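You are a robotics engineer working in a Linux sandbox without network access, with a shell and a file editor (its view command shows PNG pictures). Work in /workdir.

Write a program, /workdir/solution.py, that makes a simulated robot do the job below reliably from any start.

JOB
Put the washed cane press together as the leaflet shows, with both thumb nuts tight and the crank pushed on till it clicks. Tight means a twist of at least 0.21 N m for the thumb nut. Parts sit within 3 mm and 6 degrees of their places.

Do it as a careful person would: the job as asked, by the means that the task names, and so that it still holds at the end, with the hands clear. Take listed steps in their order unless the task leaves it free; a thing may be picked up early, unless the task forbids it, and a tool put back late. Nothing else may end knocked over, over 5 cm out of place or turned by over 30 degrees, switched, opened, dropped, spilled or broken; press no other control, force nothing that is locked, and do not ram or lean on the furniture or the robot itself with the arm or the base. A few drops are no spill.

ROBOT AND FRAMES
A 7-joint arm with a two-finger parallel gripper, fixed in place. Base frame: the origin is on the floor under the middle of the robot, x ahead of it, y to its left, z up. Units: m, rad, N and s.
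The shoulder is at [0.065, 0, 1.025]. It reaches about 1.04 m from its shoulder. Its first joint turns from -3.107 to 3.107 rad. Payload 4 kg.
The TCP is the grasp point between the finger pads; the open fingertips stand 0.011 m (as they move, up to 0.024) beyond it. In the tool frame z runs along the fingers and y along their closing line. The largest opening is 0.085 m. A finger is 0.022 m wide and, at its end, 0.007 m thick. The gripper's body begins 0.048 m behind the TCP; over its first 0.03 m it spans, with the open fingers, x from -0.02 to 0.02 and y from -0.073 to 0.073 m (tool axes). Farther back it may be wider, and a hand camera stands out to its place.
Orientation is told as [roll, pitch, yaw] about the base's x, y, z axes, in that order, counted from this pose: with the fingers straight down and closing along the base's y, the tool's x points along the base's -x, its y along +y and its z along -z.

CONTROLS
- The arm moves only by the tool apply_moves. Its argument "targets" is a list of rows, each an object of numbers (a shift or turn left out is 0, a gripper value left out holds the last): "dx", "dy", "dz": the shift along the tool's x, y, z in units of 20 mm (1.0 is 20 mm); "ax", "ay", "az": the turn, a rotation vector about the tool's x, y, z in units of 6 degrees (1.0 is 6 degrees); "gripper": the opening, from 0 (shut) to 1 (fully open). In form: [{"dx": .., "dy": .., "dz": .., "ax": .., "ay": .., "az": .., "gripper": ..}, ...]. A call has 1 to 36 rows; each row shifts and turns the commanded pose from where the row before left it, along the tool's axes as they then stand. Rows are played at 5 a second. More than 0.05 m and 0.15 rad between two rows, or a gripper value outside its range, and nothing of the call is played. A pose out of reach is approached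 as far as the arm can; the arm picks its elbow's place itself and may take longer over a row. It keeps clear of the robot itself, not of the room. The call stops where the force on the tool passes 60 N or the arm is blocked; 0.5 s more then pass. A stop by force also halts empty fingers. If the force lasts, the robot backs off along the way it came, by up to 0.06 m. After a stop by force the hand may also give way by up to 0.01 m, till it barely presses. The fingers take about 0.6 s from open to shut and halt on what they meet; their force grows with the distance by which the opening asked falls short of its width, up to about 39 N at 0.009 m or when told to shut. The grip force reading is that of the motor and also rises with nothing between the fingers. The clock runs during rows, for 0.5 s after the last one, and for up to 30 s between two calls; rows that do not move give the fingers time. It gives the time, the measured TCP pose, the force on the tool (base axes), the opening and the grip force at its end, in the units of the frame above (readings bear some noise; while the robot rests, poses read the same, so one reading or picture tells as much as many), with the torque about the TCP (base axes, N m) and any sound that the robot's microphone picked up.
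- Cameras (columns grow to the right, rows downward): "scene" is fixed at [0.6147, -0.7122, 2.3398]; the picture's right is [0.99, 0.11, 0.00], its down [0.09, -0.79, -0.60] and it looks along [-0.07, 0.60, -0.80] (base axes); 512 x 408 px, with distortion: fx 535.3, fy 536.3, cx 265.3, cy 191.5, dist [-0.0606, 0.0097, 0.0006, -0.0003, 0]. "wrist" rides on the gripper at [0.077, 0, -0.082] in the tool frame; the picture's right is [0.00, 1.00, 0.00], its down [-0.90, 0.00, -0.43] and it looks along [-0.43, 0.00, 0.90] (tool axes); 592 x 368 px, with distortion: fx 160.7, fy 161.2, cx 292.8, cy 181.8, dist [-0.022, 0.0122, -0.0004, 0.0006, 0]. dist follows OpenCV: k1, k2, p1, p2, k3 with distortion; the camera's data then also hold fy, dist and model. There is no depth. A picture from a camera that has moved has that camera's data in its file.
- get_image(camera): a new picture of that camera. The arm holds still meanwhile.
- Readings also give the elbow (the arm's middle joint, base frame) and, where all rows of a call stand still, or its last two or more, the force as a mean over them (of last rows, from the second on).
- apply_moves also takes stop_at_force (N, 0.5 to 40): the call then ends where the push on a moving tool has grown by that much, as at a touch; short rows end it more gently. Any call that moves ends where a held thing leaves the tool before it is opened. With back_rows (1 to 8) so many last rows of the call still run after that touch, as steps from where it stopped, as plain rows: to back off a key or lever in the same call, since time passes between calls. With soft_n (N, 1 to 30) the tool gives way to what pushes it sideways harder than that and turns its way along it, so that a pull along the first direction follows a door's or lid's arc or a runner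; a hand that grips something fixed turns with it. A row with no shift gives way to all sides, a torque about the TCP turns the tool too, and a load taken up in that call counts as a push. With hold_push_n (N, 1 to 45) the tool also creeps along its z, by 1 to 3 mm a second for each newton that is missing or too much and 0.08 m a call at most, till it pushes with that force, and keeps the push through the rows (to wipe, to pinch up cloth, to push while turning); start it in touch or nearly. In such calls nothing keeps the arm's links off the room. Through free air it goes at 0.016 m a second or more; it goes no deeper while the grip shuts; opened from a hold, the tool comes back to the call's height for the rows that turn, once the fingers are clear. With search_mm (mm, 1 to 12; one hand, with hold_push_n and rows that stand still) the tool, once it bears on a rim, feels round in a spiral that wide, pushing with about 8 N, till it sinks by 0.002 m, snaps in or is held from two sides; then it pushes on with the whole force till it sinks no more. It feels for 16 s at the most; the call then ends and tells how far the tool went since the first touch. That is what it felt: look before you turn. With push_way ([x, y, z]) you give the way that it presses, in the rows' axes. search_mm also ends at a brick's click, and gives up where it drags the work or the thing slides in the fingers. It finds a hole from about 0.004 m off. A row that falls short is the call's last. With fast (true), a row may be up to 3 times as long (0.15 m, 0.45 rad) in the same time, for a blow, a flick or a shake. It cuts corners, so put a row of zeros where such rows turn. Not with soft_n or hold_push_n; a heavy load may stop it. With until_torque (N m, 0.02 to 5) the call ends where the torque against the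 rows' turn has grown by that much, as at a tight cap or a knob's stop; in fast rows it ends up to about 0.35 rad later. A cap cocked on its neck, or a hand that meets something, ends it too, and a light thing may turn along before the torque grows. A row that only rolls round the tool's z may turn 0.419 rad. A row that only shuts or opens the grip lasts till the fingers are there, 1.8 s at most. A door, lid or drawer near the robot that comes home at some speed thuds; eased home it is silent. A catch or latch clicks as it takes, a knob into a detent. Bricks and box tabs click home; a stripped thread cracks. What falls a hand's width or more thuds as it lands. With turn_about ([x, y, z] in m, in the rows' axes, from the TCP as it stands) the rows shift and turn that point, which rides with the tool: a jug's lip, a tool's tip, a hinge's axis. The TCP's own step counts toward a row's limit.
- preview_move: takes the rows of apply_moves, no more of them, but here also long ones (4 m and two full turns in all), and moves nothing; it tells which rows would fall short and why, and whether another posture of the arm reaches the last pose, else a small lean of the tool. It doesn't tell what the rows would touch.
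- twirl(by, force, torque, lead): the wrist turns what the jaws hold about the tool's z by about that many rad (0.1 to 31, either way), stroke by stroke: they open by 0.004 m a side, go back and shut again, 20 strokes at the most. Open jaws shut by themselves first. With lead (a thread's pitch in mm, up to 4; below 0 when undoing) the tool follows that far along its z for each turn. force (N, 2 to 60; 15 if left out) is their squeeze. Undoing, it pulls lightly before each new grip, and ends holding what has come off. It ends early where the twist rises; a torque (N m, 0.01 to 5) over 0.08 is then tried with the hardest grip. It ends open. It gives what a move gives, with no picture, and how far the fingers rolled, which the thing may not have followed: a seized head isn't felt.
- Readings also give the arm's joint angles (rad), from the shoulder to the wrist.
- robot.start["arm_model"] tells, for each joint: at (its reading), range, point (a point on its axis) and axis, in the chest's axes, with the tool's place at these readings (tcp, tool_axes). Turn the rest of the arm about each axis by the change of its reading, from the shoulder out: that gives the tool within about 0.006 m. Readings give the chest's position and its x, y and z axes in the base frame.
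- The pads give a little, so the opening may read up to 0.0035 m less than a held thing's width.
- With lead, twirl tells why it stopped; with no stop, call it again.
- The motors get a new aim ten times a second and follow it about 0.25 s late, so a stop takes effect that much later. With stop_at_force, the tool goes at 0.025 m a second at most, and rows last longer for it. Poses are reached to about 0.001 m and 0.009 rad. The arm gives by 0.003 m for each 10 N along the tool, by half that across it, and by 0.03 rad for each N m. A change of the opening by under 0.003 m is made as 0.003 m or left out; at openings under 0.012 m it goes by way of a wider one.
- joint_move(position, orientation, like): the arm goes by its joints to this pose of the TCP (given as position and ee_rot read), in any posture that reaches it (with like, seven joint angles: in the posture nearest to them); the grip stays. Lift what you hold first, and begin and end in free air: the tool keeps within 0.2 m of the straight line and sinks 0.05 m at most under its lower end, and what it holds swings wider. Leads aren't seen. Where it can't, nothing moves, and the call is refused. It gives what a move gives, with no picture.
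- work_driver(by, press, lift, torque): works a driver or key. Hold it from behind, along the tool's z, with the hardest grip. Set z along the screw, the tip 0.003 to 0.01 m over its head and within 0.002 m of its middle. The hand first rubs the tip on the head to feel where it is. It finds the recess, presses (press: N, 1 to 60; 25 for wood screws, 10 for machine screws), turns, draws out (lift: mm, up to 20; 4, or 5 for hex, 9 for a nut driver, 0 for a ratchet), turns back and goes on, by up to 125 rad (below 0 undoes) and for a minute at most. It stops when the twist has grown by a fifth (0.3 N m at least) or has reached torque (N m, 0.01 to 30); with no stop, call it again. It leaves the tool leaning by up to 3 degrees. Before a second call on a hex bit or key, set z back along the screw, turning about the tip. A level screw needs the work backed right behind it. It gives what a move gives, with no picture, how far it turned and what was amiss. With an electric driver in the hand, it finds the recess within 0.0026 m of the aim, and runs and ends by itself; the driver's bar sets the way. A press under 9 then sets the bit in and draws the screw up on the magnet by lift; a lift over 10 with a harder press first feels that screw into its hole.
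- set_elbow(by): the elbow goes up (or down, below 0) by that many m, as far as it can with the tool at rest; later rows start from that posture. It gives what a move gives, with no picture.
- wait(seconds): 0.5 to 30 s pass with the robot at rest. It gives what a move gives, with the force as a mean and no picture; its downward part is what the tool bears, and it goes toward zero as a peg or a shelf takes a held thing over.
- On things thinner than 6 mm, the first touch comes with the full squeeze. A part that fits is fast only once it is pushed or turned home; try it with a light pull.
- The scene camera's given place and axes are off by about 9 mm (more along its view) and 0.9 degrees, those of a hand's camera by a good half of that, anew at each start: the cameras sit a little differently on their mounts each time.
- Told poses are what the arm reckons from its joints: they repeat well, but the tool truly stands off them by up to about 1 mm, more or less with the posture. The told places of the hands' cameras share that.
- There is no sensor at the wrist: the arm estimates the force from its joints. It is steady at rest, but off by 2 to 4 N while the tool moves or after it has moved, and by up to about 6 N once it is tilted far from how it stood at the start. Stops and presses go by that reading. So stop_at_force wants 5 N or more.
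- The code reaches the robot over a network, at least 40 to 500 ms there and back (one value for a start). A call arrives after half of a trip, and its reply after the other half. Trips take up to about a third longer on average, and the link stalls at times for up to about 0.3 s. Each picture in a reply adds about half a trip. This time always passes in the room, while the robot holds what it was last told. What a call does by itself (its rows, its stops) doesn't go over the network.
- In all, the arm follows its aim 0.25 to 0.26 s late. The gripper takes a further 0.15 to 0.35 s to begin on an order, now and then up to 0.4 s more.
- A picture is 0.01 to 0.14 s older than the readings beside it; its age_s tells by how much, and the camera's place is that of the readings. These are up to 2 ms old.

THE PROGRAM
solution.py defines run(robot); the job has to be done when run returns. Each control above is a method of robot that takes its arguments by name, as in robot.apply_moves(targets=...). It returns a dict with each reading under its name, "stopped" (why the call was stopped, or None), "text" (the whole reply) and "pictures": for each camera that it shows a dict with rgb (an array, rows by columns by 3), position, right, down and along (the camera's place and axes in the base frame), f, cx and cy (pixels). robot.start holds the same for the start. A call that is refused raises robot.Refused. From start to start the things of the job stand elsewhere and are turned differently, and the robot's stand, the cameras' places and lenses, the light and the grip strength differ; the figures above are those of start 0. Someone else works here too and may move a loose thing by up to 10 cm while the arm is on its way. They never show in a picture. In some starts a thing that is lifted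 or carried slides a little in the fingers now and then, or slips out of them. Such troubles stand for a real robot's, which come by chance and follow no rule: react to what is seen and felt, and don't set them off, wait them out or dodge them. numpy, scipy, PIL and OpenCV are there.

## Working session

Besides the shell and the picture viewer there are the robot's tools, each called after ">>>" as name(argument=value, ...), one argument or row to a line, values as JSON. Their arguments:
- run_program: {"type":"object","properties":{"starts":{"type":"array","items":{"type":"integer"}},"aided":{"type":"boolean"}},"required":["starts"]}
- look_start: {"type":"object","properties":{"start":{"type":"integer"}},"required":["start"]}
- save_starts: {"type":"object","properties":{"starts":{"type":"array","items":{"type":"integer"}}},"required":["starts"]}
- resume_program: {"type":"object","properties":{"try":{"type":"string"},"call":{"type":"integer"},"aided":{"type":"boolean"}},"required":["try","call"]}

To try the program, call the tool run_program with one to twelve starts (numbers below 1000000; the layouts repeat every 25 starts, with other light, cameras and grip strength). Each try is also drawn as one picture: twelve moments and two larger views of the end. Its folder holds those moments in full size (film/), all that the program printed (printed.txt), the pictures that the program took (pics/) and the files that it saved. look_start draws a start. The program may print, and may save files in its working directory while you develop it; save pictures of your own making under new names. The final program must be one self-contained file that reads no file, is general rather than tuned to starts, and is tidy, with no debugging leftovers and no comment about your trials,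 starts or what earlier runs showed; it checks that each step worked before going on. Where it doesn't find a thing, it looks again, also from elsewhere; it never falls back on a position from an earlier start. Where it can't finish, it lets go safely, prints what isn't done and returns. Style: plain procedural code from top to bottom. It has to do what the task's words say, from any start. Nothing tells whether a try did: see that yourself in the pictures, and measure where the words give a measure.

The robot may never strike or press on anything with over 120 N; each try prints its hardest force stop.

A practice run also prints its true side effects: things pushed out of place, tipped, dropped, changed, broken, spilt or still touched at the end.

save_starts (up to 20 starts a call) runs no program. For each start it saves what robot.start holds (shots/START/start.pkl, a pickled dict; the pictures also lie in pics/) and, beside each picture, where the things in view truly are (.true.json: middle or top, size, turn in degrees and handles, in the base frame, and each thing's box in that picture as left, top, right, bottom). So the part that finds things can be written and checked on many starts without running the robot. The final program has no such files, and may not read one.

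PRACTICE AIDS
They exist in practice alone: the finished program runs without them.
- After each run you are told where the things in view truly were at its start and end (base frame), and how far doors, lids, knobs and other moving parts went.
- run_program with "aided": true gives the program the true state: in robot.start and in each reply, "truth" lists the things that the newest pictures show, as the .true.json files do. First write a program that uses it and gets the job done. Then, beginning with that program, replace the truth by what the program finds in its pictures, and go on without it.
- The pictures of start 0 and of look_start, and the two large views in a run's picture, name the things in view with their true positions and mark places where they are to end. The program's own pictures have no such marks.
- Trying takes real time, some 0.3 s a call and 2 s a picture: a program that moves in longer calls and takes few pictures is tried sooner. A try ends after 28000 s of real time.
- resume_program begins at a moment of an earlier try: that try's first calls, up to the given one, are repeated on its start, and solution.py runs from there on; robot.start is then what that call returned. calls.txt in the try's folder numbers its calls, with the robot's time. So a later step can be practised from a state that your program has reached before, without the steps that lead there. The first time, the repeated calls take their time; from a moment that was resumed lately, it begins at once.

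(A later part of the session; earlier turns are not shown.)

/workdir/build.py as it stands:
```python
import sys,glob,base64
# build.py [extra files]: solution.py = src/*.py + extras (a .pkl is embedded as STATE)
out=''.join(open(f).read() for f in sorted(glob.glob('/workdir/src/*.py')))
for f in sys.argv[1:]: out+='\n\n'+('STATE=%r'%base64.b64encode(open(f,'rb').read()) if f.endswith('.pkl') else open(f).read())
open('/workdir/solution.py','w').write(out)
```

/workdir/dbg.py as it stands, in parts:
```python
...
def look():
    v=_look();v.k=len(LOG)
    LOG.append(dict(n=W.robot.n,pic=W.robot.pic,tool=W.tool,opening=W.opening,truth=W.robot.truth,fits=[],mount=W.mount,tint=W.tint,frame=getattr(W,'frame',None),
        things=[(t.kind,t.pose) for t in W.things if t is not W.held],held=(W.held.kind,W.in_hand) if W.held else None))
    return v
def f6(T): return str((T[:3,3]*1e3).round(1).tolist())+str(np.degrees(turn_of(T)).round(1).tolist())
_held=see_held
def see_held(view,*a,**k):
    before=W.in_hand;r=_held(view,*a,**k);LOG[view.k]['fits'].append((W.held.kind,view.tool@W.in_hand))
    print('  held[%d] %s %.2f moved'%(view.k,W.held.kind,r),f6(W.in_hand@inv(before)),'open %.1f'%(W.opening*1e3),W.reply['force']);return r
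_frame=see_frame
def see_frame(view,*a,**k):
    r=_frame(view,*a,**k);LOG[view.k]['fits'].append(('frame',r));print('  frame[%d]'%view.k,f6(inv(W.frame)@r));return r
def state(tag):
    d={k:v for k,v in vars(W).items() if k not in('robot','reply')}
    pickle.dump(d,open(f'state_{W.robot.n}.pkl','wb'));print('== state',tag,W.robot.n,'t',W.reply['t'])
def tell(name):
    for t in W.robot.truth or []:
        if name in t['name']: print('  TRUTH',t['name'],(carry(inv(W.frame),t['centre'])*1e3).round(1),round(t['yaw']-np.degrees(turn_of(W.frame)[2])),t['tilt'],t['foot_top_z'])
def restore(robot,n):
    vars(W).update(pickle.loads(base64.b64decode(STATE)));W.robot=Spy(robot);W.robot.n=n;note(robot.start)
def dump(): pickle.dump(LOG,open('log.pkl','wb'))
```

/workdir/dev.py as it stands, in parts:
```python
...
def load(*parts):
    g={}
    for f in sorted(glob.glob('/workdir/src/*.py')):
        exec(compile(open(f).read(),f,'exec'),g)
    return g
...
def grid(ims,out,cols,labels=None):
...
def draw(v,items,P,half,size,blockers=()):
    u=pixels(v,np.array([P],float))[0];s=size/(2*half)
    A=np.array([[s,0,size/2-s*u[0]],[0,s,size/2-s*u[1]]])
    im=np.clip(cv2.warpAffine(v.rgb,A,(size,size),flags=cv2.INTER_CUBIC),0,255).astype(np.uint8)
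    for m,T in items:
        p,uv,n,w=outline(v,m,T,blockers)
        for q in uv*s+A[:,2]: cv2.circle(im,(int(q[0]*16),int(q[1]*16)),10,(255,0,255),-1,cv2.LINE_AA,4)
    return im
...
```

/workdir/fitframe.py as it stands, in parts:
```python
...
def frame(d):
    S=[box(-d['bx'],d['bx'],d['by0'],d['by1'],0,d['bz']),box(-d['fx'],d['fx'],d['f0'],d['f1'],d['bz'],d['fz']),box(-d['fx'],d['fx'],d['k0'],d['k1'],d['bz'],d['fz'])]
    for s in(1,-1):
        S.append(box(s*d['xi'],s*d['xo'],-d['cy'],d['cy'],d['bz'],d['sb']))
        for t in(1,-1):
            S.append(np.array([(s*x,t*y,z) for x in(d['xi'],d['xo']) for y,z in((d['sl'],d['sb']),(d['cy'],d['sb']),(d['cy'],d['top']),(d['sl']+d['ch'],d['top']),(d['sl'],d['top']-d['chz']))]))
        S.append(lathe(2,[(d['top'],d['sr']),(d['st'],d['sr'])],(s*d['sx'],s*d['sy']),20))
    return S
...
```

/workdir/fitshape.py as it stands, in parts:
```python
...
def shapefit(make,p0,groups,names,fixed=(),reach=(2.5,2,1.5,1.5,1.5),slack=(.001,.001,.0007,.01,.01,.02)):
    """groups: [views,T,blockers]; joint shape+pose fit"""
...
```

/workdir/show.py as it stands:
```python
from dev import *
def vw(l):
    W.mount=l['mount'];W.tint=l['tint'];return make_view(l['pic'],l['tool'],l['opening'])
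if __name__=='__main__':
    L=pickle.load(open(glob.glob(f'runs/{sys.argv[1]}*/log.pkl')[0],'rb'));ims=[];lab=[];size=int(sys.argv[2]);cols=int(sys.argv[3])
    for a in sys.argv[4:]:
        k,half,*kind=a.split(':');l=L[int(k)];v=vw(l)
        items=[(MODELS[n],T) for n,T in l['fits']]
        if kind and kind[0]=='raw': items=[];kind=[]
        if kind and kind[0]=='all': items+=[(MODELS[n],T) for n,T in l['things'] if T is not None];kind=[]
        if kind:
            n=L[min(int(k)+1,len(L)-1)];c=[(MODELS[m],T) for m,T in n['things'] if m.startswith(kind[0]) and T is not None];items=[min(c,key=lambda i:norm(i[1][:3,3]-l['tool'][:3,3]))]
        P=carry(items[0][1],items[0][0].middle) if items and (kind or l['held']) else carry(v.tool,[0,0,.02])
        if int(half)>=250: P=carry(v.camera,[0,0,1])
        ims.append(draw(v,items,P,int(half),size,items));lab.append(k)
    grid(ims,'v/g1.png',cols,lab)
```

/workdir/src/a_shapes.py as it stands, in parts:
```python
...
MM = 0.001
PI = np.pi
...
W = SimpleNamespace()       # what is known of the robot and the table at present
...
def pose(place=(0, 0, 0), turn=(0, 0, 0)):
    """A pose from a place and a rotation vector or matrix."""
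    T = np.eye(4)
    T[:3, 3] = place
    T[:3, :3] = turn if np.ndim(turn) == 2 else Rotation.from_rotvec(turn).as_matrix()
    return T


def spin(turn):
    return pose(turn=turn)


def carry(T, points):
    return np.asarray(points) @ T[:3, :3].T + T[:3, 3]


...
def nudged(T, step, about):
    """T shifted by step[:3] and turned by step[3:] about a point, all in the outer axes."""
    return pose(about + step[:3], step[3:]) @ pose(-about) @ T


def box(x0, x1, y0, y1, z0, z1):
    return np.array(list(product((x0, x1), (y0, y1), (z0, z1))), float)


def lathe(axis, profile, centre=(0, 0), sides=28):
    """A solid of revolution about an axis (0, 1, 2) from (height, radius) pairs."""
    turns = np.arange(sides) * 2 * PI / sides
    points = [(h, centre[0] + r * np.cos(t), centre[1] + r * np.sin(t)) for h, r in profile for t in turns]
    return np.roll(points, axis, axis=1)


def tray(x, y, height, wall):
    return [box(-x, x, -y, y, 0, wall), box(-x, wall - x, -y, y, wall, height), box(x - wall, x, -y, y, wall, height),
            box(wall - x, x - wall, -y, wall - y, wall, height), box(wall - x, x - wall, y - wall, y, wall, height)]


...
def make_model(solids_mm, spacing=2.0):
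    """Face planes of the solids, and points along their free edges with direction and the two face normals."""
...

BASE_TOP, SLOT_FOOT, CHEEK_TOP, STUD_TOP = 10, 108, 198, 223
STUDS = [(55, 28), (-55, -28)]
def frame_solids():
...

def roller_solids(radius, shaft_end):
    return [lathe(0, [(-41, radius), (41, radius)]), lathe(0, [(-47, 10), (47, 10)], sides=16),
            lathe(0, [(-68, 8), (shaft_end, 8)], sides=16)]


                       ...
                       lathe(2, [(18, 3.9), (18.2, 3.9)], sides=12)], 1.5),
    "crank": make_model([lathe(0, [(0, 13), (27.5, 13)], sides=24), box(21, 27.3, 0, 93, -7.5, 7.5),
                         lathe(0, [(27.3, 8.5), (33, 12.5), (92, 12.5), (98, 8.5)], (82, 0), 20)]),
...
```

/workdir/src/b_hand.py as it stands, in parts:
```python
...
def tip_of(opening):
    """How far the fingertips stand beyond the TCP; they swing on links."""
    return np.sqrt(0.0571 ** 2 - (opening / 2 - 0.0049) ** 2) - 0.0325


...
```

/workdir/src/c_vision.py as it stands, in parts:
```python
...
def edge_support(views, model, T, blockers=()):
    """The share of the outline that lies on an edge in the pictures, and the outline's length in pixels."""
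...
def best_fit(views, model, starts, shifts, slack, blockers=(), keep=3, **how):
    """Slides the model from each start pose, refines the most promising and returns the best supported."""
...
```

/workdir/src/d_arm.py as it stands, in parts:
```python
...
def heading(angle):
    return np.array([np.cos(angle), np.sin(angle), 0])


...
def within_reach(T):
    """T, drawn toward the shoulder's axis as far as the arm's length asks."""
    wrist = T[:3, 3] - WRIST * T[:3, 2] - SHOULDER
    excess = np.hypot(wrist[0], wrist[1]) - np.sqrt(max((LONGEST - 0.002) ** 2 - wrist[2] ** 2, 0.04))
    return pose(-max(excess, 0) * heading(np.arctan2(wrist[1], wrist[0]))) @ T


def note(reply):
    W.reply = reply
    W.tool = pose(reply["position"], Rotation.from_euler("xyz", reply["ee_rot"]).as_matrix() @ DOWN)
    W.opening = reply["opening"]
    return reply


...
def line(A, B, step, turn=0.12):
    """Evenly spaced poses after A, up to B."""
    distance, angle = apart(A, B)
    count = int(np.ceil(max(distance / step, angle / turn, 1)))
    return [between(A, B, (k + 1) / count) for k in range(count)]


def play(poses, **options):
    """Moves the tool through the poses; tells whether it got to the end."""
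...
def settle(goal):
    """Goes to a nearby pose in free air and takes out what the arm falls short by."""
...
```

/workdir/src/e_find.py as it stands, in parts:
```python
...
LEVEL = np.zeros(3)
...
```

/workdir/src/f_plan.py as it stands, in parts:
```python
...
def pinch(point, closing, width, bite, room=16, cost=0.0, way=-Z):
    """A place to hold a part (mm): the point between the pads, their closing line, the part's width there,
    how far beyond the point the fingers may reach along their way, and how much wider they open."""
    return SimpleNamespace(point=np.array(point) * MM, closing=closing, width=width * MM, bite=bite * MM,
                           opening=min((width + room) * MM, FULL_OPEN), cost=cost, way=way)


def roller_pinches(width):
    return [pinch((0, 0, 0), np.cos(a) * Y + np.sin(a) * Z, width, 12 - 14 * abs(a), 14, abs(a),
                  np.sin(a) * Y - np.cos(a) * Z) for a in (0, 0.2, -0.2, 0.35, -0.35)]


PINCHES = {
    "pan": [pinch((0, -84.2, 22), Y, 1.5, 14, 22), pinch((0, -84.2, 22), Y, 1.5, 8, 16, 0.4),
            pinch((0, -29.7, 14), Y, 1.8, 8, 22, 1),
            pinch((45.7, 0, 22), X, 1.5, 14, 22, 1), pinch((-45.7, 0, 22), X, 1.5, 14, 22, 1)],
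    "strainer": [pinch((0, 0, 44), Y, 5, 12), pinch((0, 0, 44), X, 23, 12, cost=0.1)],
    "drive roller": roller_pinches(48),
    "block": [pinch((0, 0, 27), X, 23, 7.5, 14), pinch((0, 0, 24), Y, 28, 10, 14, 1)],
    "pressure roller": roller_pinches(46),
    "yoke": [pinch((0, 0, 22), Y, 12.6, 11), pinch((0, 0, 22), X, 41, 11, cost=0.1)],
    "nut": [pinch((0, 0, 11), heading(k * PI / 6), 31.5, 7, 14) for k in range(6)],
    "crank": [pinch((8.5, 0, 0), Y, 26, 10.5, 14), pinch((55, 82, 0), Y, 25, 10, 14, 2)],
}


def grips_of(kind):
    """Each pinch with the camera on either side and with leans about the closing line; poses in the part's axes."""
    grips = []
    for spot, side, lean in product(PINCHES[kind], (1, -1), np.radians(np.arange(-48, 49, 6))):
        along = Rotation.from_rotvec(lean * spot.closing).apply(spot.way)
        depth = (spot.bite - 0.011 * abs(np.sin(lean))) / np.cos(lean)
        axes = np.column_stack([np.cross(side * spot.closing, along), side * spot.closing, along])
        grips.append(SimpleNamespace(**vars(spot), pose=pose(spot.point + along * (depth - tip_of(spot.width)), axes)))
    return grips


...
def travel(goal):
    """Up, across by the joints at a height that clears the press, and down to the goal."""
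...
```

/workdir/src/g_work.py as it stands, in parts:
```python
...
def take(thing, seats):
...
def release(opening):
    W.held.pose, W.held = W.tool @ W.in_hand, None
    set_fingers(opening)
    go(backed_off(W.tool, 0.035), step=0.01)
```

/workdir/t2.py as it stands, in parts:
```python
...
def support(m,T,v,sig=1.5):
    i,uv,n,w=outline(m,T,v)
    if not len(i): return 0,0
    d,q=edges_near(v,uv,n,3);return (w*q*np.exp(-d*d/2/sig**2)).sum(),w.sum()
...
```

```bash
cd /workdir; head -40 runs/011_start1/printed.txt; cat runs/011_start1/calls.txt | tail -55 | cut -c1-150; python -c "
import pickle
L=pickle.load(open('runs/011_start1/log.pkl','rb'))
for k,l in enumerate(L): print(k,l['n'],l['held'] and l['held'][0],l['opening'])
"; ls start0/pics runs/011_start1
```

```text
[ 0.45592722  0.93011371  0.          0.88862777  0.00016477  1.32309537
 -1.24255059] 0.03
None 0.03
[ 0.3002088   0.93928987  0.          0.91473201 -0.26695459  1.43564006
 -1.03092619] 0.03
  held[4] nut 0.60 moved [-3.3, 0.1, 4.2][-0.2, -3.2, -0.0] open 31.9 [0.6, 0.3, -1.0]
== state held nut 314 t 462.6
  held[5] nut 0.58 moved [-0.4, 0.0, 0.4][-0.1, -0.0, -0.0] open 31.9 [0.4, 0.0, -0.8]
  frame[5] [-0.0, -0.1, 0.0][-0.0, 0.0, -0.0]
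  held[6] nut 0.56 moved [0.4, -0.0, -0.5][-0.0, 0.2, 0.0] open 31.9 [0.1, 0.0, -1.3]
  frame[6] [0.1, 0.1, -0.0][-0.0, 0.0, -0.0]
  TRUTH thumb nut [ 55.4  31.7 240.1] -44 3 [0.97, 0.99]
  TRUTH thumb nut [-327.8  -88.9    9.1] -73 0 [0.74, 0.758]
== state over stud 327 t 475.4
  #328 apply_moves {'stop_at_force': 6} STOP stopped in row 12: the force on the tool changed [-0.6, 0.4, -0.3] {}
  end [55.2, 27.8, 219.9][0.1, -0.0, 0.0] [-0.6, 0.4, -0.3]
  TRUTH thumb nut [ 56.1  32.4 233.1] -44 3 [0.963, 0.984]
  TRUTH thumb nut [-327.8  -88.9    9.1] -73 0 [0.74, 0.758]
== state on stud 330 t 479.6
  #331 twirl {'by': 6.28, 'force': 15, 'torque': 0.3, 'lead': 1.25} STOP the grip shut on nothing [0.1, 0.4, 0.2] {'heard': 'thud', 'fingers rolled': 3.142, 'strokes': 2}
t: 502.8
position: [0.5917, 0.373, 0.989]
ee_rot: [-0.003, 0.05, -2.365]
force: [0.1, 0.4, 0.2]
mean force: [0.09, 0.41, 0.14]
wrist_torque: [0.04, -0.2, -0.06]
opening: 0.0
grasp_force: 33.3
joint angles: [0.599, 0.864, -0.012, 0.707, -0.003, 1.522, 0.169]
elbow: [0.3271, 0.1761, 1.2981]
chest position: [0.0001, 0.0001, 1.0248]
chest axes: [[1.0, 0.0, 0.0], [0.0, 1.0, 0.0], [0.0, 0.0, 1.0]]
heard: thud
fingers rolled: 3.142
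strokes: 2
stopped: the grip shut on nothing
  end [54.3, 28.7, 216.8][-0.0, -0.3, -0.2]
  TRUTH thumb nut [ -2.7 106.6   9.1] -110 180 [0.74, 0.758]
  TRUTH thumb nut [-327.8  -88.9    9.1] -73 0 [0.74, 0.758]
  #334 twirl {'by': 6.28, 'force': 15, 'torque': 0.3, 'lead': 1.25} STOP the jaws are shut, and hold nothing [0.0, 0.4, 0.0] {'fingers rolled': 0.0, 'strokes': 0}
285 423.2 s apply_moves
286 424.3 s wait
287 424.4 s get_image
288 425.2 s apply_moves
289 427.0 s joint_move
290 428.7 s apply_moves
291 430.7 s apply_moves
292 431.8 s wait
293 431.9 s get_image
294 433.6 s apply_moves
295 435.1 s joint_move
296 436.5 s apply_moves
297 437.8 s apply_moves
298 438.9 s wait
299 439.0 s get_image
300 443.6 s apply_moves
301 448.0 s joint_move
302 449.6 s apply_moves
303 451.4 s apply_moves
304 452.5 s wait
305 452.6 s get_image
306 454.0 s apply_moves
307 455.0 s wait
308 455.1 s get_image
309 456.0 s apply_moves
310 458.0 s apply_moves
311 460.0 s apply_moves
312 461.5 s apply_moves
313 462.6 s wait
314 462.7 s get_image
315 465.0 s apply_moves
316 467.8 s joint_move
317 468.6 s apply_moves
318 469.6 s wait
319 469.7 s get_image
320 470.6 s apply_moves
321 471.4 s apply_moves
322 472.5 s wait
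323 472.6 s get_image
324 473.5 s apply_moves
325 474.3 s apply_moves
326 475.4 s wait
327 475.4 s get_image
328 478.5 s apply_moves
329 479.6 s wait
330 479.7 s get_image
331 502.8 s twirl
332 503.8 s wait
333 503.9 s get_image
334 506.1 s twirl
335 507.1 s wait
336 507.2 s get_image
337 509.4 s twirl
338 510.5 s wait
339 510.5 s get_image
0 293 None 0.0848
1 299 None 0.0848
2 305 None 0.046
3 308 None 0.046
4 314 nut 0.0319
5 319 nut 0.0319
6 323 nut 0.0319
7 327 nut 0.0319
8 330 nut 0.0319
9 333 nut 0.0
10 336 nut 0.0
11 339 nut 0.0
runs/011_start1:
calls.txt
film
film.png
log.pkl
pics
printed.txt
solution.py
state_314.pkl
state_327.pkl
state_330.pkl

start0/pics:
000_scene.json
000_scene.png
000_wrist.json
000_wrist.png
```

View /workdir/start0/pics/000_scene.png

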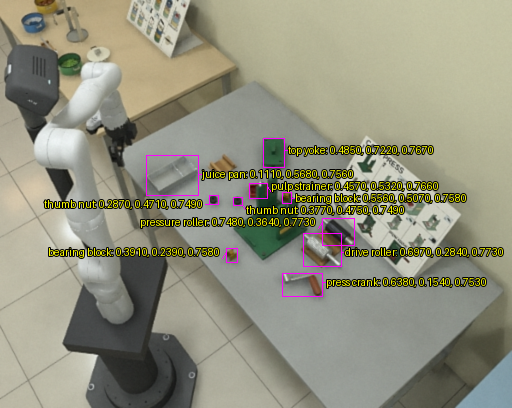

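```bash
cd /workdir; python show.py 011 560 3 0:120:raw 1:120:raw 3:70:nut 4:50 4:50:raw 8:60
```

```text
(no output)
```

View /workdir/v/g1.png

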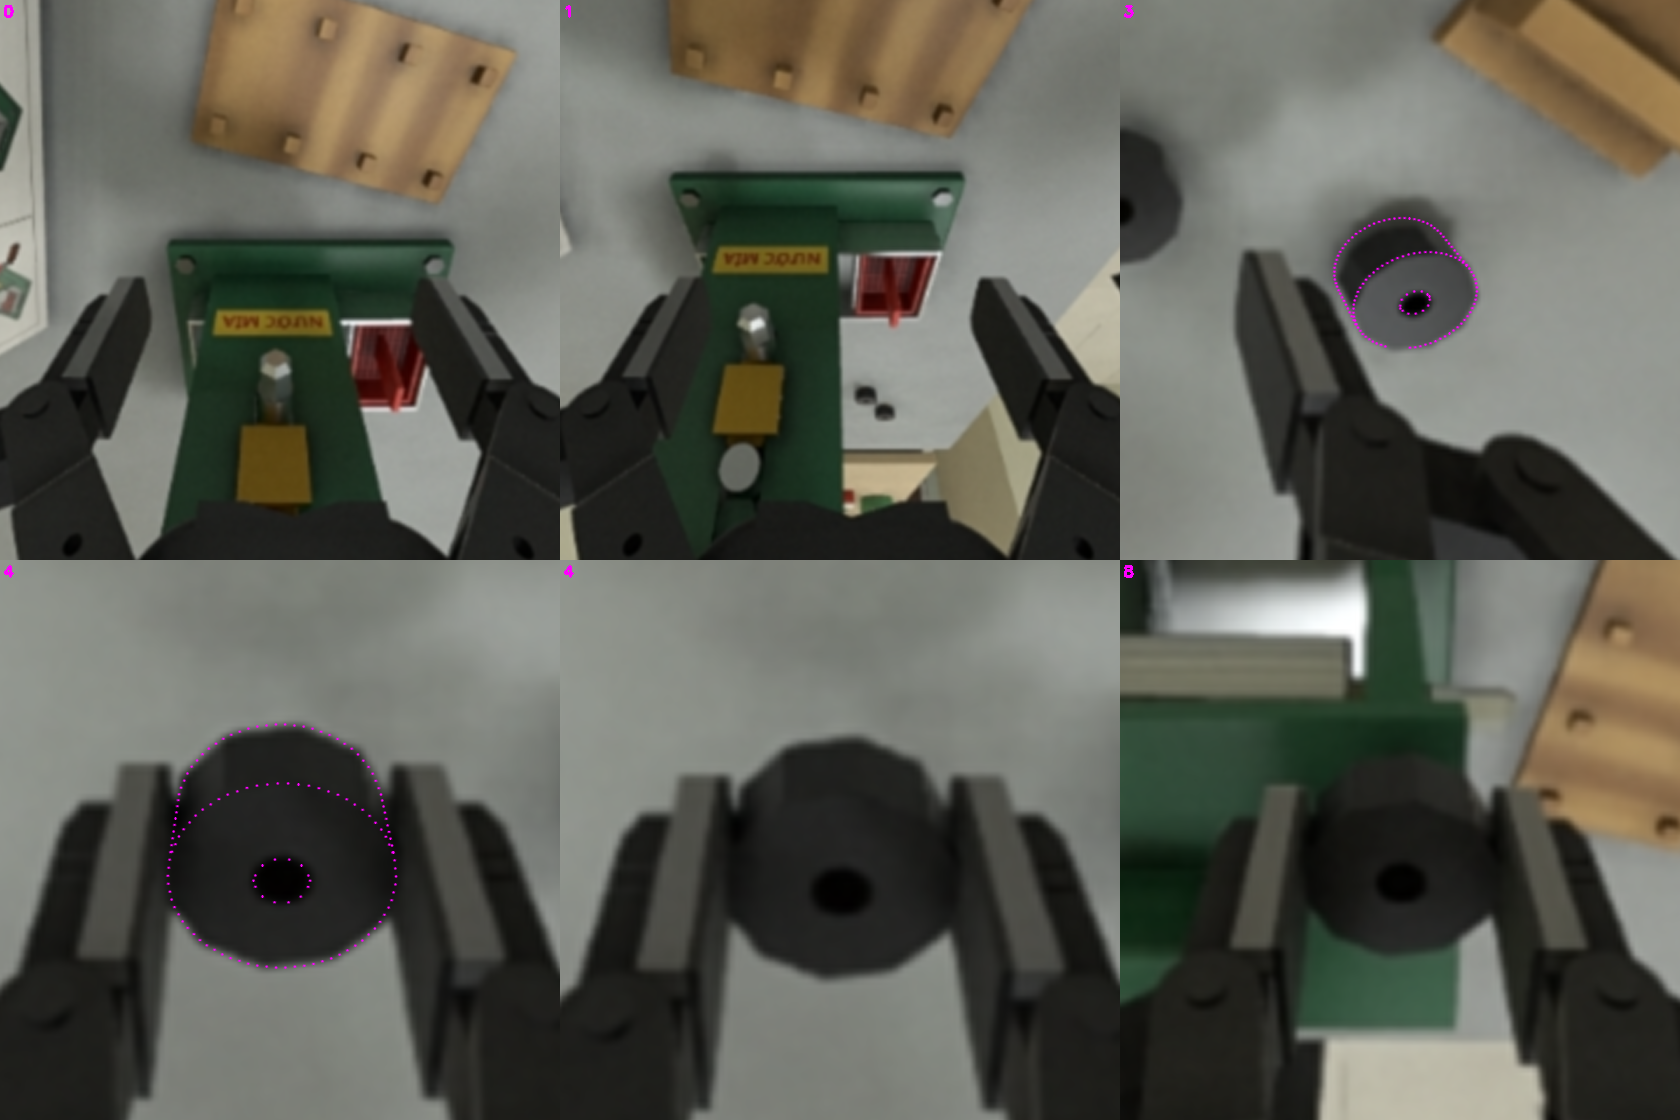

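```bash
cd /workdir; cat fitshape.py; python -c "
from show import *
L=pickle.load(open('runs/011_start1/log.pkl','rb'))
for t in L[0]['truth']: print(t)
for k in range(2,9):
    l=L[k]
    for t in l['truth']:
        if 'nut' in t['name']:
            p=carry(inv(l['tool']),t['centre'])*1e3
            if norm(p)<150: print(k,p.round(1),t['size'],t['yaw'],t['tilt'],t['foot_top_z'], None if not l['fits'] else (carry(inv(l['tool'])@l['fits'][0][1],[0,0,.009])*1e3).round(1))
"
```

```text
from show import *
from scipy.spatial import cKDTree
def shapefit(make,p0,groups,names,fixed=(),reach=(2.5,2,1.5,1.5,1.5),slack=(.001,.001,.0007,.01,.01,.02)):
    """groups: [views,T,blockers]; joint shape+pose fit"""
    p=np.array(p0,float);names=names.split();G=len(groups);T0=[g[1] for g in groups];xs=np.zeros((G,6))
    for r in reach:
        m=make(p);ms=[make(p+.02*e) for e in np.eye(len(p))];trees=[cKDTree(k.points) for k in ms];J=[];res=[];wt=[]
        for gi,(vs,_,bl) in enumerate(groups):
            ab=carry(T0[gi],m.middle);T=nudged(T0[gi],xs[gi],ab)
            for v in vs:
                pts,uv,n,w=outline(v,m,T,bl)
                if len(pts)==0: continue
                off,cl=edges_near(v,uv,n,r);A=np.zeros((len(pts),len(p)+6*G))
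                for c,(k,tr) in enumerate(zip(ms,trees)):
                    j=tr.query(pts)[1];d=k.points[j]-pts;d-=k.along[j]*(d*k.along[j]).sum(1)[:,None]
                    A[:,c]=((pixels(v,carry(T,pts+d))-uv)*n).sum(1)/.02*(norm(d,axis=1)<1e-4)
                for c in range(6): A[:,len(p)+6*gi+c]=((pixels(v,carry(nudged(T0[gi],xs[gi]+1e-5*np.eye(6)[c],ab),pts))-uv)*n).sum(1)/1e-5
                J.append(A);res.append(off);wt.append(w*cl/4)
        J=np.vstack(J);res=np.concatenate(res);wt=np.concatenate(wt);st=np.zeros(J.shape[1])
        pri=np.r_[[1e6 if n in fixed else .3 for n in names],np.tile(1/np.square(slack),G)];cur=np.r_[p-p0,xs.ravel()]
        for _ in range(6):
            t=J.T*(wt/(1+((res-J@st)/(.3*r))**2));st=np.linalg.solve(t@J+np.diag(pri),t@res-pri*cur)
        p+=st[:len(p)];xs+=st[len(p):].reshape(G,6)
    print(dict(zip(names,p.round(2).tolist())));return p
NAME={'yoke':'top yoke','strainer':'pulp strainer','crank':'press crank','pan':'juice pan','block':'bearing block','nut':'thumb nut','cradle':'roller cradle'}
def groups_of(L,kind,ks):
    out=[]
    for k in ks:
        l=L[k];v=vw(l);m=MODELS[kind];n=L[min(k+1,len(L)-1)]
        c=[T for a,T in l['fits'] if a==kind] or [T for a,T in n['things']+l['things'] if a==kind and T is not None]
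        T=min(c,key=lambda T:norm(T[:3,3]-l['tool'][:3,3]));ts=[t for t in l['truth'] if t['name']==NAME.get(kind,kind)]
        t=min(ts,key=lambda t:norm(t['centre']-carry(T,m.middle)));T=pose(t['centre']-carry(T,m.middle))@T
        out.append([[v],T,[(MODELS[a],P) for a,P in l['things'] if P is not None and a!=kind]])
    return out
if __name__=='__main__':
    L=pickle.load(open('runs/010_start1/log.pkl','rb'))
    def tr(x,y,h,w,f): return [box(-x,x,-y,y,0,f),box(-x,w-x,-y,y,f,h),box(x-w,x,-y,y,f,h),box(w-x,x-w,-y,w-y,f,h),box(w-x,x-w,y-w,y,f,h)]
    shapefit(lambda p:make_model(tr(*p[:4],3.5)+[box(p[3]-p[0],p[0]-p[3],p[4],p[5],3.5,p[6])],3),[46.5,85,32,3,-30,-27,22],groups_of(L,'pan',[11,12,13,14,15,16,17]),'x y h w d0 d1 dh')
    shapefit(lambda p:make_model(tr(*p[:4],3)+[box(-p[4],p[4],-p[5],p[5],3,p[6])]),[42.5,25,25,3,11.5,3,52],groups_of(L,'strainer',[18,19,20,21,22,24]),'x y h w fx fy fh')
    def blk(p):
        xo,xi,fy,f0,c,cy,cc,ch,cx=p;h=37
        fl=[(xo,f0),(xo,h-f0),(cx,h-f0),(xi,h-f0-c),(xi,f0+c),(cx,f0)]
        return make_model([[(x*s,y,z) for y in(-fy,fy) for x,z in fl] for s in(1,-1)]+[[(x,s*y,z) for x in(-xi,xi) for s in(1,-1) for y,z in((cc,0),(cy,ch),(cy,h-ch),(cc,h))]],1.5)
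    shapefit(blk,[11.5,7.5,14,2.5,3,7.8,6,2.5,10.5],groups_of(L,'block',[32,33,34,35,36,39,40,41,42,43]),'xo xi fy f0 c cy cc ch cx')
    shapefit(lambda p:make_model([box(-p[0],p[0],-p[1],p[1],0,p[2]),box(-p[3],p[3],-p[4],p[4],p[2],p[5]),box(50,60,-7.3,7.3,-22,0),box(-60,-50,-7.3,7.3,-22,0)]+[lathe(2,[(p[2],p[6]),(p[2]+.2,p[6])],st,16) for st in STUDS],2.5),[70,42,8,20.5,7,32.5,5],groups_of(L,'yoke',[53,54,55,56,57,58,59]),'x y h fx fy fh r')
    shapefit(lambda p:make_model([lathe(0,[(-p[0],p[1]),(p[0],p[1])]),lathe(0,[(-p[2],p[3]),(p[2],p[3])],sides=16),lathe(0,[(-p[4],p[5]),(p[4],p[5])],sides=16)],2.5),[41,24,47,10,68,8],groups_of(L,'pressure roller',[46,47,48,49,50,51,52]),'bx br cx cr ax ar')
{'name': 'juice pan', 'centre': [0.511, 0.368, 0.768], 'size': [0.093, 0.17, 0.032], 'yaw': -45.0, 'tilt': 0, 'foot_top_z': [0.752, 0.784]}
{'name': 'pulp strainer', 'centre': [0.471, 0.33, 0.782], 'size': [0.085, 0.05, 0.052], 'yaw': 135.0, 'tilt': 0, 'foot_top_z': [0.756, 0.808], 'handles': [[0.471, 0.33, 0.798]]}
{'name': 'drive roller', 'centre': [0.54, 0.378, 0.855], 'size': [0.048, 0.048, 0.163], 'yaw': 45.0, 'tilt': 90, 'foot_top_z': [0.831, 0.879]}
{'name': 'bearing block', 'centre': [0.491, 0.428, 0.881], 'size': [0.023, 0.028, 0.037], 'yaw': -45.0, 'tilt': 0, 'foot_top_z': [0.863, 0.9]}
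{'name': 'bearing block', 'centre': [0.57, 0.35, 0.881], 'size': [0.023, 0.028, 0.037], 'yaw': -45.0, 'tilt': 0, 'foot_top_z': [0.863, 0.9]}
{'name': 'pressure roller', 'centre': [0.53, 0.389, 0.908], 'size': [0.048, 0.048, 0.136], 'yaw': -142.0, 'tilt': 90, 'foot_top_z': [0.884, 0.932]}
{'name': 'top yoke', 'centre': [0.53, 0.389, 0.945], 'size': [0.14, 0.084, 0.055], 'yaw': 136.0, 'tilt': 0, 'foot_top_z': [0.917, 0.972], 'handles': [[0.53, 0.389, 0.962]]}
{'name': 'thumb nut', 'centre': [0.159, 0.587, 0.749], 'size': [0.032, 0.032, 0.018], 'yaw': -44.0, 'tilt': 0, 'foot_top_z': [0.74, 0.758]}
{'name': 'thumb nut', 'centre': [0.236, 0.558, 0.749], 'size': [0.032, 0.032, 0.018], 'yaw': -118.0, 'tilt': 0, 'foot_top_z': [0.74, 0.758]}
{'name': 'press crank', 'centre': [0.727, 0.036, 0.753], 'size': [0.108, 0.026, 0.098], 'yaw': 74.0, 'tilt': 90, 'foot_top_z': [0.74, 0.766], 'handles': [[0.753, 0.072, 0.753]]}
{'name': 'roller cradle', 'centre': [0.631, 0.226, 0.749], 'size': [0.1, 0.17, 0.018], 'yaw': -60.0, 'tilt': 0, 'foot_top_z': [0.74, 0.758]}
{'name': 'leaflet', 'centre': [0.854, 0.389, 0.873], 'size': [0.42, 0.193, 0.265], 'yaw': -58.0, 'tilt': 0, 'foot_top_z': [0.74, 1.005]}
2 [  0.7   0.3 119.1] [0.032, 0.032, 0.018] -44.0 0 [0.74, 0.758] None
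2 [-28.2  77.3 119.3] [0.032, 0.032, 0.018] -118.0 0 [0.74, 0.758] None
3 [ 0.6 -0.5 58.1] [0.032, 0.032, 0.018] -44.0 0 [0.74, 0.758] None
3 [-28.3  76.5  58.2] [0.032, 0.032, 0.018] -118.0 0 [0.74, 0.758] None
4 [-0.1 -0.7 18.8] [0.032, 0.032, 0.018] -44.0 0 [0.78, 0.798] [-4.6  0.1 23.1]
4 [-28.8  76.4  58.6] [0.032, 0.032, 0.018] -118.0 0 [0.74, 0.758] [-4.6  0.1 23.1]
5 [ 0.5 -0.  18.8] [0.032, 0.032, 0.018] -89.0 3 [0.979, 0.999] [-5.   0.1 23.6]
6 [-0.5 -0.  18.7] [0.032, 0.032, 0.018] -89.0 3 [0.971, 0.991] [-4.5  0.1 23.1]
7 [-0.5  0.1 18.6] [0.032, 0.032, 0.018] -89.0 3 [0.97, 0.99] None
8 [ 0.1  0.8 19.1] [0.032, 0.032, 0.018] -89.0 3 [0.963, 0.984] None
```

```bash
cd /workdir; cat > t19.py <<'E'
from fitshape import *
L=pickle.load(open('runs/011_start1/log.pkl','rb'))
G=[];ims=[]
for k in (2,3,4,5,7):
    l=L[k];v=vw(l)
    t=min([t for t in l['truth'] if 'nut' in t['name']],key=lambda t:norm(carry(inv(l['tool']),t['centre'])[:2]))
    if k<4: T=pose(np.array(t['centre'])-.009*Z,np.radians(t['yaw'])*Z)
    else:
        T=L[k]['tool']@inv(L[4]['tool'])@pose(carry(L[4]['tool'],[0,0,.0188])-.009*Z,np.radians(-44)*Z)
    G.append([[v],T,[]])
def nut(p,n=12,ph=0):
    r,h0,h,rc,rh=p
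    R=lambda s:carry(spin(ph*Z),s)
    return make_model([R(lathe(2,[(h0,r),(h,r)],sides=n)),lathe(2,[(0,rc),(h0,rc)],sides=16),lathe(2,[(h,rh),(h+.05,rh)],sides=12)],1.5)
for ph in (0,PI/12):
    p=shapefit(lambda p:nut(p,12,ph),[16,2.5,18,10,4],G,'r h0 h rc rh',fixed=('rc',),slack=(.0003,.0003,.0003,.005,.005,.05))
    m=nut(p,12,ph);print([round(edge_support(g[0],m,g[1])[0],2) for g in G])
    for g in G[1:4]: ims.append(draw(g[0][0],[(m,g[1])],carry(g[1],m.middle),36,520))
grid(ims,'v/g1.png',3)
E
python t19.py
```

```text
{'r': 15.75, 'h0': 5.17, 'h': 18.34, 'rc': 10.0, 'rh': 3.99}
[np.float64(0.8), np.float64(0.65), np.float64(0.62), np.float64(0.59), np.float64(0.54)]
{'r': 15.72, 'h0': 5.12, 'h': 18.35, 'rc': 10.0, 'rh': 3.99}
[np.float64(0.79), np.float64(0.67), np.float64(0.59), np.float64(0.54), np.float64(0.47)]
```

View /workdir/v/g1.png

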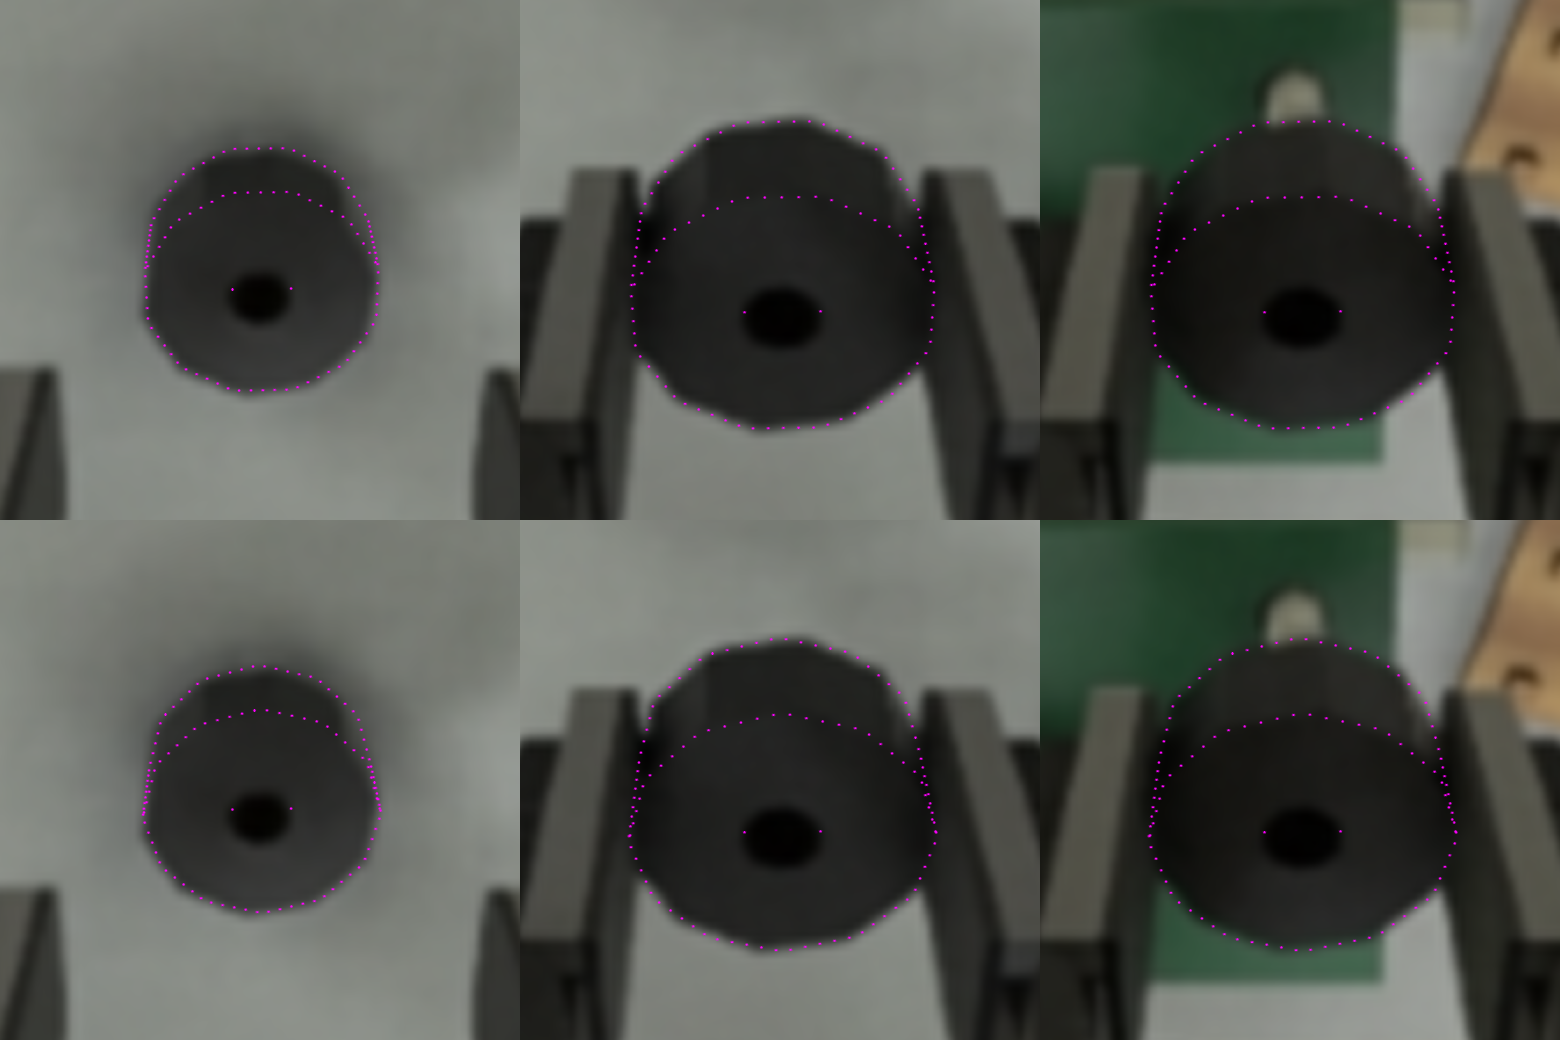

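```bash
cd /workdir; python - <<'E'
import re
p='src/a_shapes.py';s=open(p).read()
s=s.replace('''def tray(x, y, height, wall):
    return [box(-x, x, -y, y, 0, wall), box(-x, wall - x, -y, y, wall, height), box(x - wall, x, -y, y, wall, height),
            box(wall - x, x - wall, -y, wall - y, wall, height), box(wall - x, x - wall, y - wall, y, wall, height)]''',
'''def tray(x, y, height, wall):
    return [box(-x, x, -y, y, 0, 3), box(-x, wall - x, -y, y, 3, height), box(x - wall, x, -y, y, 3, height),
            box(wall - x, x - wall, -y, wall - y, 3, height), box(wall - x, x - wall, y - wall, y, 3, height)]''')
s=s.replace("BASE_TOP, SLOT_FOOT, CHEEK_TOP, STUD_TOP = 10, 108, 198, 223","BASE_TOP, SLOT_FOOT, CHEEK_TOP, STUD_TOP = 10, 107, 198, 223")
a=s.index('def roller_solids');b=s.index('    "crank": make_model')
s=s[:a]+'''def roller_solids(shaft_end):
    return [lathe(0, [(-40.4, 24), (40.4, 24)]), lathe(0, [(-47.6, 10.2), (47.6, 10.2)], sides=16),
            lathe(0, [(-68, 8), (shaft_end, 8)], sides=16)]


def block_solids():
    flange = [(11.4, 4), (11.4, 33), (8.5, 33), (7.6, 29.6), (7.6, 7.4), (8.5, 4)]
    core = [(7, 0), (8.2, 1.7), (8.2, 35.3), (7, 37)]
    return [[(x * side, y, z) for y in (-14, 14) for x, z in flange] for side in (1, -1)] + [
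        [(x, y * side, z) for x in (-7.6, 7.6) for side in (1, -1) for y, z in core]]


MODELS = {
    "frame": make_model(frame_solids(), 3),
    "pan": make_model(tray(46.3, 85, 31.6, 2.6) + [box(-43.7, 43.7, -30, -27.7, 3, 21)], 3),
    "strainer": make_model(tray(42.2, 25, 22.6, 2.8) + [box(-10.7, 10.7, -3, 3, 3, 52)]),
    "drive roller": make_model(roller_solids(76) + [
        np.vstack([box(76, 91, -6.2, 6.2, -6.2, 6.2), box(94, 95, -3.5, 3.5, -3.5, 3.5)])], 2.5),
    "block": make_model(block_solids(), 1.5),
    "pressure roller": make_model(roller_solids(68), 2.5),
    "yoke": make_model([box(-70, 70, -42, 42, 0, 7.5), box(-21.5, 21.5, -7, 7, 7.5, 32.3),
                        box(50, 60, -7.3, 7.3, -22, 0), box(-60, -50, -7.3, 7.3, -22, 0)]
                       + [lathe(2, [(7.5, 5), (7.7, 5)], stud, 16) for stud in STUDS], 2.5),
    "nut": make_model([lathe(2, [(5.2, 15.5), (18.2, 15.5)], sides=24), lathe(2, [(0, 9), (5.2, 9)], sides=16),
                       lathe(2, [(18.2, 3.9), (18.4, 3.9)], sides=12)], 1.5),
'''+s[b:]
open(p,'w').write(s)
p='src/f_plan.py';s=open(p).read()
a=s.index('PINCHES = {');b=s.index('def grips_of')
s=s[:a]+'''PINCHES = {
    "pan": [pinch((0, -83.7, 22), Y, 2.7, 14, 22), pinch((0, -83.7, 22), Y, 2.7, 8, 16, 0.4),
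            pinch((0, -28.8, 14), Y, 2.5, 8, 22, 1),
            pinch((45, 0, 22), X, 2.7, 14, 22, 1), pinch((-45, 0, 22), X, 2.7, 14, 22, 1)],
    "strainer": [pinch((0, 0, 44), Y, 6, 12), pinch((0, 0, 44), X, 22, 12, cost=0.1)],
    "drive roller": roller_pinches(),
    "block": [pinch((0, 0, 27), X, 23, 7.5, 14), pinch((0, 0, 24), Y, 28, 10, 14, 1)],
    "pressure roller": roller_pinches(),
    "yoke": [pinch((0, 0, 22), Y, 14, 11), pinch((0, 0, 22), X, 43, 11, cost=0.1)],
    "nut": [pinch((0, 0, 11), heading(k * PI / 6), 31.5, 7, 14) for k in range(6)],
    "crank": [pinch((8.5, 0, 0), Y, 26, 10.5, 14), pinch((55, 82, 0), Y, 25, 10, 14, 2)],
}


'''+s[b:]
s=s.replace("def roller_pinches(width):","def roller_pinches():").replace("np.sin(a) * Z, width, 12 - 14","np.sin(a) * Z, 48, 12 - 14")
open(p,'w').write(s)
p='src/g_work.py';s=open(p).read()
a=s.index('def see_held');b=s.index('def see_frame')
s=s[:a]+'''def see_held(view):
    """Measures how far the held part has slid or swung between the pads; returns its outline's support."""
    model, T = MODELS[W.held.kind], view.tool @ W.in_hand
    closing = view.tool[:3, 1]
    across = np.cross(closing, -Z) / norm(np.cross(closing, -Z))
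    axes = np.column_stack([across, closing, np.cross(across, closing)])
    pads = carry(view.tool, (tip_of(W.opening) - 0.01) * Z)
    starts = [nudged(T, np.r_[0, 0, 0, a * closing], pads) for a in (0, -0.06, 0.06, -0.13, 0.13)]
    T = best_fit([view], model, starts, np.outer(np.arange(-0.004, 0.012, 0.001), axes[:, 2]),
                 [0.0003, 0.0005, 0.002, 0.005, 0.02, 0.01], axes=axes, about=pads)
    W.in_hand = inv(view.tool) @ T
    return edge_support([view], model, T)[0]


'''+s[b:]
open(p,'w').write(s)
E
cat > ex8.py <<'E'
def S(x,y,z,turn=LEVEL): return pose(np.array([x,y,z])*MM,turn)
def run(robot):
  try:
    restore(robot,287)
    for n,h in enumerate([h for h in W.things if h.kind=='nut'][:1]):
        grip,seat=take(h,[W.frame@S(*STUDS[n],206,a*Z) for a in np.arange(12)*PI/6]);state('held nut')
        print('in hand',f6(W.in_hand))
        W.in_hand=pose([0,0,W.in_hand[2,3]],grip.pose[:3,:3].T)
        seat=inv(W.frame)@seat
        travel(within_reach(pose(.03*Z)@W.frame@seat@inv(W.in_hand)))
        view=look();frame=see_frame(view);goal=frame@seat@inv(W.in_hand);settle(pose(.021*Z)@goal)
        look();tell('nut');state('over stud')
        play(line(W.tool,goal,.001),stop_at_force=6);print('  end',f6(inv(frame)@W.tool@W.in_hand),W.reply['force'])
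        look();tell('nut');state('on stud')
        r=note(W.robot.apply_moves(targets=[{'dz':0}]*5,hold_push_n=6));print('  end',f6(inv(frame)@W.tool@W.in_hand),r['force'])
        look();tell('nut');state('pushed')
        for k in range(2):
            r=note(W.robot.apply_moves(targets=[{'az':1.9}]*5,hold_push_n=6));print('  end',f6(inv(frame)@W.tool@W.in_hand),r['force'],r['wrist_torque'],r["joints allow a turn about the tool's z of"] if "joints allow a turn about the tool's z of" in r else r['joint angles'])
            look();tell('nut')
        state('turned')
        for k in range(2):
            r=note(W.robot.twirl(by=6.28,force=15,torque=.3,lead=1.25));print('  end',f6(inv(frame)@W.tool@W.in_hand),r['t'],r['force']);look();tell('nut')
  finally: dump()
E
python build.py runs/010_start1/state_287.pkl dbg.py ex8.py; sed -i "s/        if name in t\['name'\]: print/        if name in t['name'] and (name!='nut' or t['centre'][2]>.76): print/" dbg.py; python build.py runs/010_start1/state_287.pkl dbg.py ex8.py
```

```text
(no output)
```

>>> resume_program(
  try="010_start1",
  call=287,
  aided=true,
)

```text
start 1: the program ran to its end; ended at 541 s after 43 calls; force stops 0; side effects: none; picture: runs/012_start1/film.png
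truly, at the start (base frame, m): juice pan middle [0.281, 0.4, 0.756], turned 114.0 degrees; pulp strainer middle [0.408, 0.521, 0.766], turned -178.0 degrees; drive roller middle [0.599, 0.192, 0.773], turned 88.0 degrees; bearing block middle [0.569, 0.039, 0.758], turned -158.0 degrees; bearing block middle [0.48, 0.146, 0.758], turned -130.0 degrees; pressure roller middle [0.673, 0.25, 0.773], turned 39.0 degrees; top yoke middle [0.274, 0.692, 0.771], turned -72.0 degrees; thumb nut middle [0.159, 0.587, 0.749], turned -44.0 degrees; thumb nut middle [0.236, 0.558, 0.749], turned -118.0 degrees; press crank middle [0.727, 0.036, 0.753], turned 74.0 degrees
truly, at the end (base frame, m): juice pan middle [0.511, 0.368, 0.768], turned -45.0 degrees; pulp strainer middle [0.471, 0.33, 0.782], turned 135.0 degrees; drive roller middle [0.54, 0.378, 0.855], turned 45.0 degrees; bearing block middle [0.57, 0.35, 0.881], turned -45.0 degrees; pressure roller middle [0.53, 0.389, 0.908], turned -142.0 degrees; top yoke middle [0.53, 0.389, 0.945], turned 136.0 degrees; thumb nut middle [0.589, 0.37, 0.96], turned 159.0 degrees; thumb nut middle [0.236, 0.558, 0.749], turned -118.0 degrees; press crank middle [0.727, 0.036, 0.753], turned 74.0 degrees; roller cradle middle [0.631, 0.226, 0.749], turned -60.0 degrees; leaflet middle [0.854, 0.389, 0.873], turned -58.0 degrees
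  held[2] nut 0.63 moved [-0.0, -0.1, -0.1][0.0, -0.0, -0.0] open 31.9 [1.2, 2.3, -0.5]
== state held nut 304 t 451.4
in hand [0.6, 0.1, 27.0][127.2, 126.8, 0.3]
  frame[3] [0.4, 0.4, -0.1][0.0, -0.0, 0.0]
  TRUTH thumb nut [ 55.4  28.8 236.1] -43 1 [0.967, 0.985]
== state over stud 312 t 460.8
  #313 apply_moves {'stop_at_force': 6} STOP stopped in row 10: the force on the tool changed [-1.7, 0.5, -0.1] {}
  end [54.6, 28.1, 222.8][-0.2, 0.0, 0.1] [-1.7, 0.5, -0.1]
  TRUTH thumb nut [ 55.4  28.8 232.1] -43 1 [0.962, 0.981]
== state on stud 315 t 464.6
  end [54.6, 28.0, 222.7][0.0, -0.1, 0.1] [-2.0, 0.4, 5.8]
  TRUTH thumb nut [ 55.4  28.8 226.1] -43 1 [0.956, 0.975]
== state pushed 318 t 467.5
  end [54.4, 27.3, 214.0][-0.1, 0.1, -57.3] [-3.6, -0.7, 5.8] [-0.25, -0.03, 0.05] [2.443, -4.014]
  TRUTH thumb nut [ 54.7  28.1 222.1] -100 0 [0.953, 0.971]
  end [54.4, 27.5, 213.8][-0.2, 0.1, -114.0] [-2.0, -0.5, 5.4] [-0.26, 0.19, 0.0] [1.396, -5.061]
  TRUTH thumb nut [ 54.7  28.1 222.1] 203 0 [0.953, 0.971]
== state turned 324 t 474.1
  #325 twirl {'by': 6.28, 'force': 15, 'torque': 0.3, 'lead': 1.25}   [0.6, 1.6, -0.4] {'fingers rolled': 6.283, 'strokes': 3}
  end [54.4, 27.6, 212.9][-0.7, 0.2, -113.7] 506.3 [0.6, 1.6, -0.4]
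  TRUTH thumb nut [ 54.7  28.1 221.1] 203 0 [0.952, 0.97]
  #328 twirl {'by': 6.28, 'force': 15, 'torque': 0.3, 'lead': 1.25}   [-0.5, 0.2, -0.8] {'fingers rolled': 6.283, 'strokes': 3}
  end [54.9, 27.4, 211.2][-0.2, 0.8, -113.7] 540.2 [-0.5, 0.2, -0.8]
  TRUTH thumb nut [ 54.7  28.1 220.1] 204 0 [0.951, 0.969]
```

```bash
cd /workdir; tail -3 runs/012_start1/calls.txt; cat > ex9.py <<'E'
def S(x,y,z,turn=LEVEL): return pose(np.array([x,y,z])*MM,turn)
def run(robot):
  try:
    restore(robot,324);W.robot.n=330;frame=W.frame
    for k in range(3):
        r=note(W.robot.twirl(by=31,force=15,torque=.32,lead=1.25));print('  end',f6(inv(frame)@W.tool@W.in_hand),r['t'],r['force'],r['opening'],r['stopped']);look();tell('nut')
        if r['stopped']: break
    print(r['text'])
    release(.05);state('nut 1')
    h=[h for h in W.things if h.kind=='nut'][1];n=1
    grip,seat=take(h,[W.frame@S(*STUDS[n],206,a*Z) for a in np.arange(12)*PI/6]);state('held nut')
    seat=inv(W.frame)@seat
    travel(within_reach(pose(.03*Z)@W.frame@seat@inv(W.in_hand)))
    view=look();frame=see_frame(view);goal=pose([.002,0,0])@frame@seat@inv(W.in_hand);settle(pose(.021*Z)@goal)
    look();tell('nut');state('over stud')
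    r=note(W.robot.apply_moves(targets=[{'dz':0}]*5,hold_push_n=8,search_mm=4));print('  end',f6(inv(frame)@W.tool@W.in_hand),r['text'][-400:])
    look();tell('nut');state('pushed')
    for k in range(3):
        r=note(W.robot.twirl(by=31,force=15,torque=.32,lead=1.25));print('  end',f6(inv(frame)@W.tool@W.in_hand),r['t'],r['force'],r['opening'],r['stopped']);look();tell('nut')
        if r['stopped']: break
    release(.05);state('nut 2')
  finally: dump()
E
python build.py runs/012_start1/state_324.pkl dbg.py ex9.py
```

```text
328 540.2 s twirl
329 541.3 s wait
330 541.4 s get_image
```

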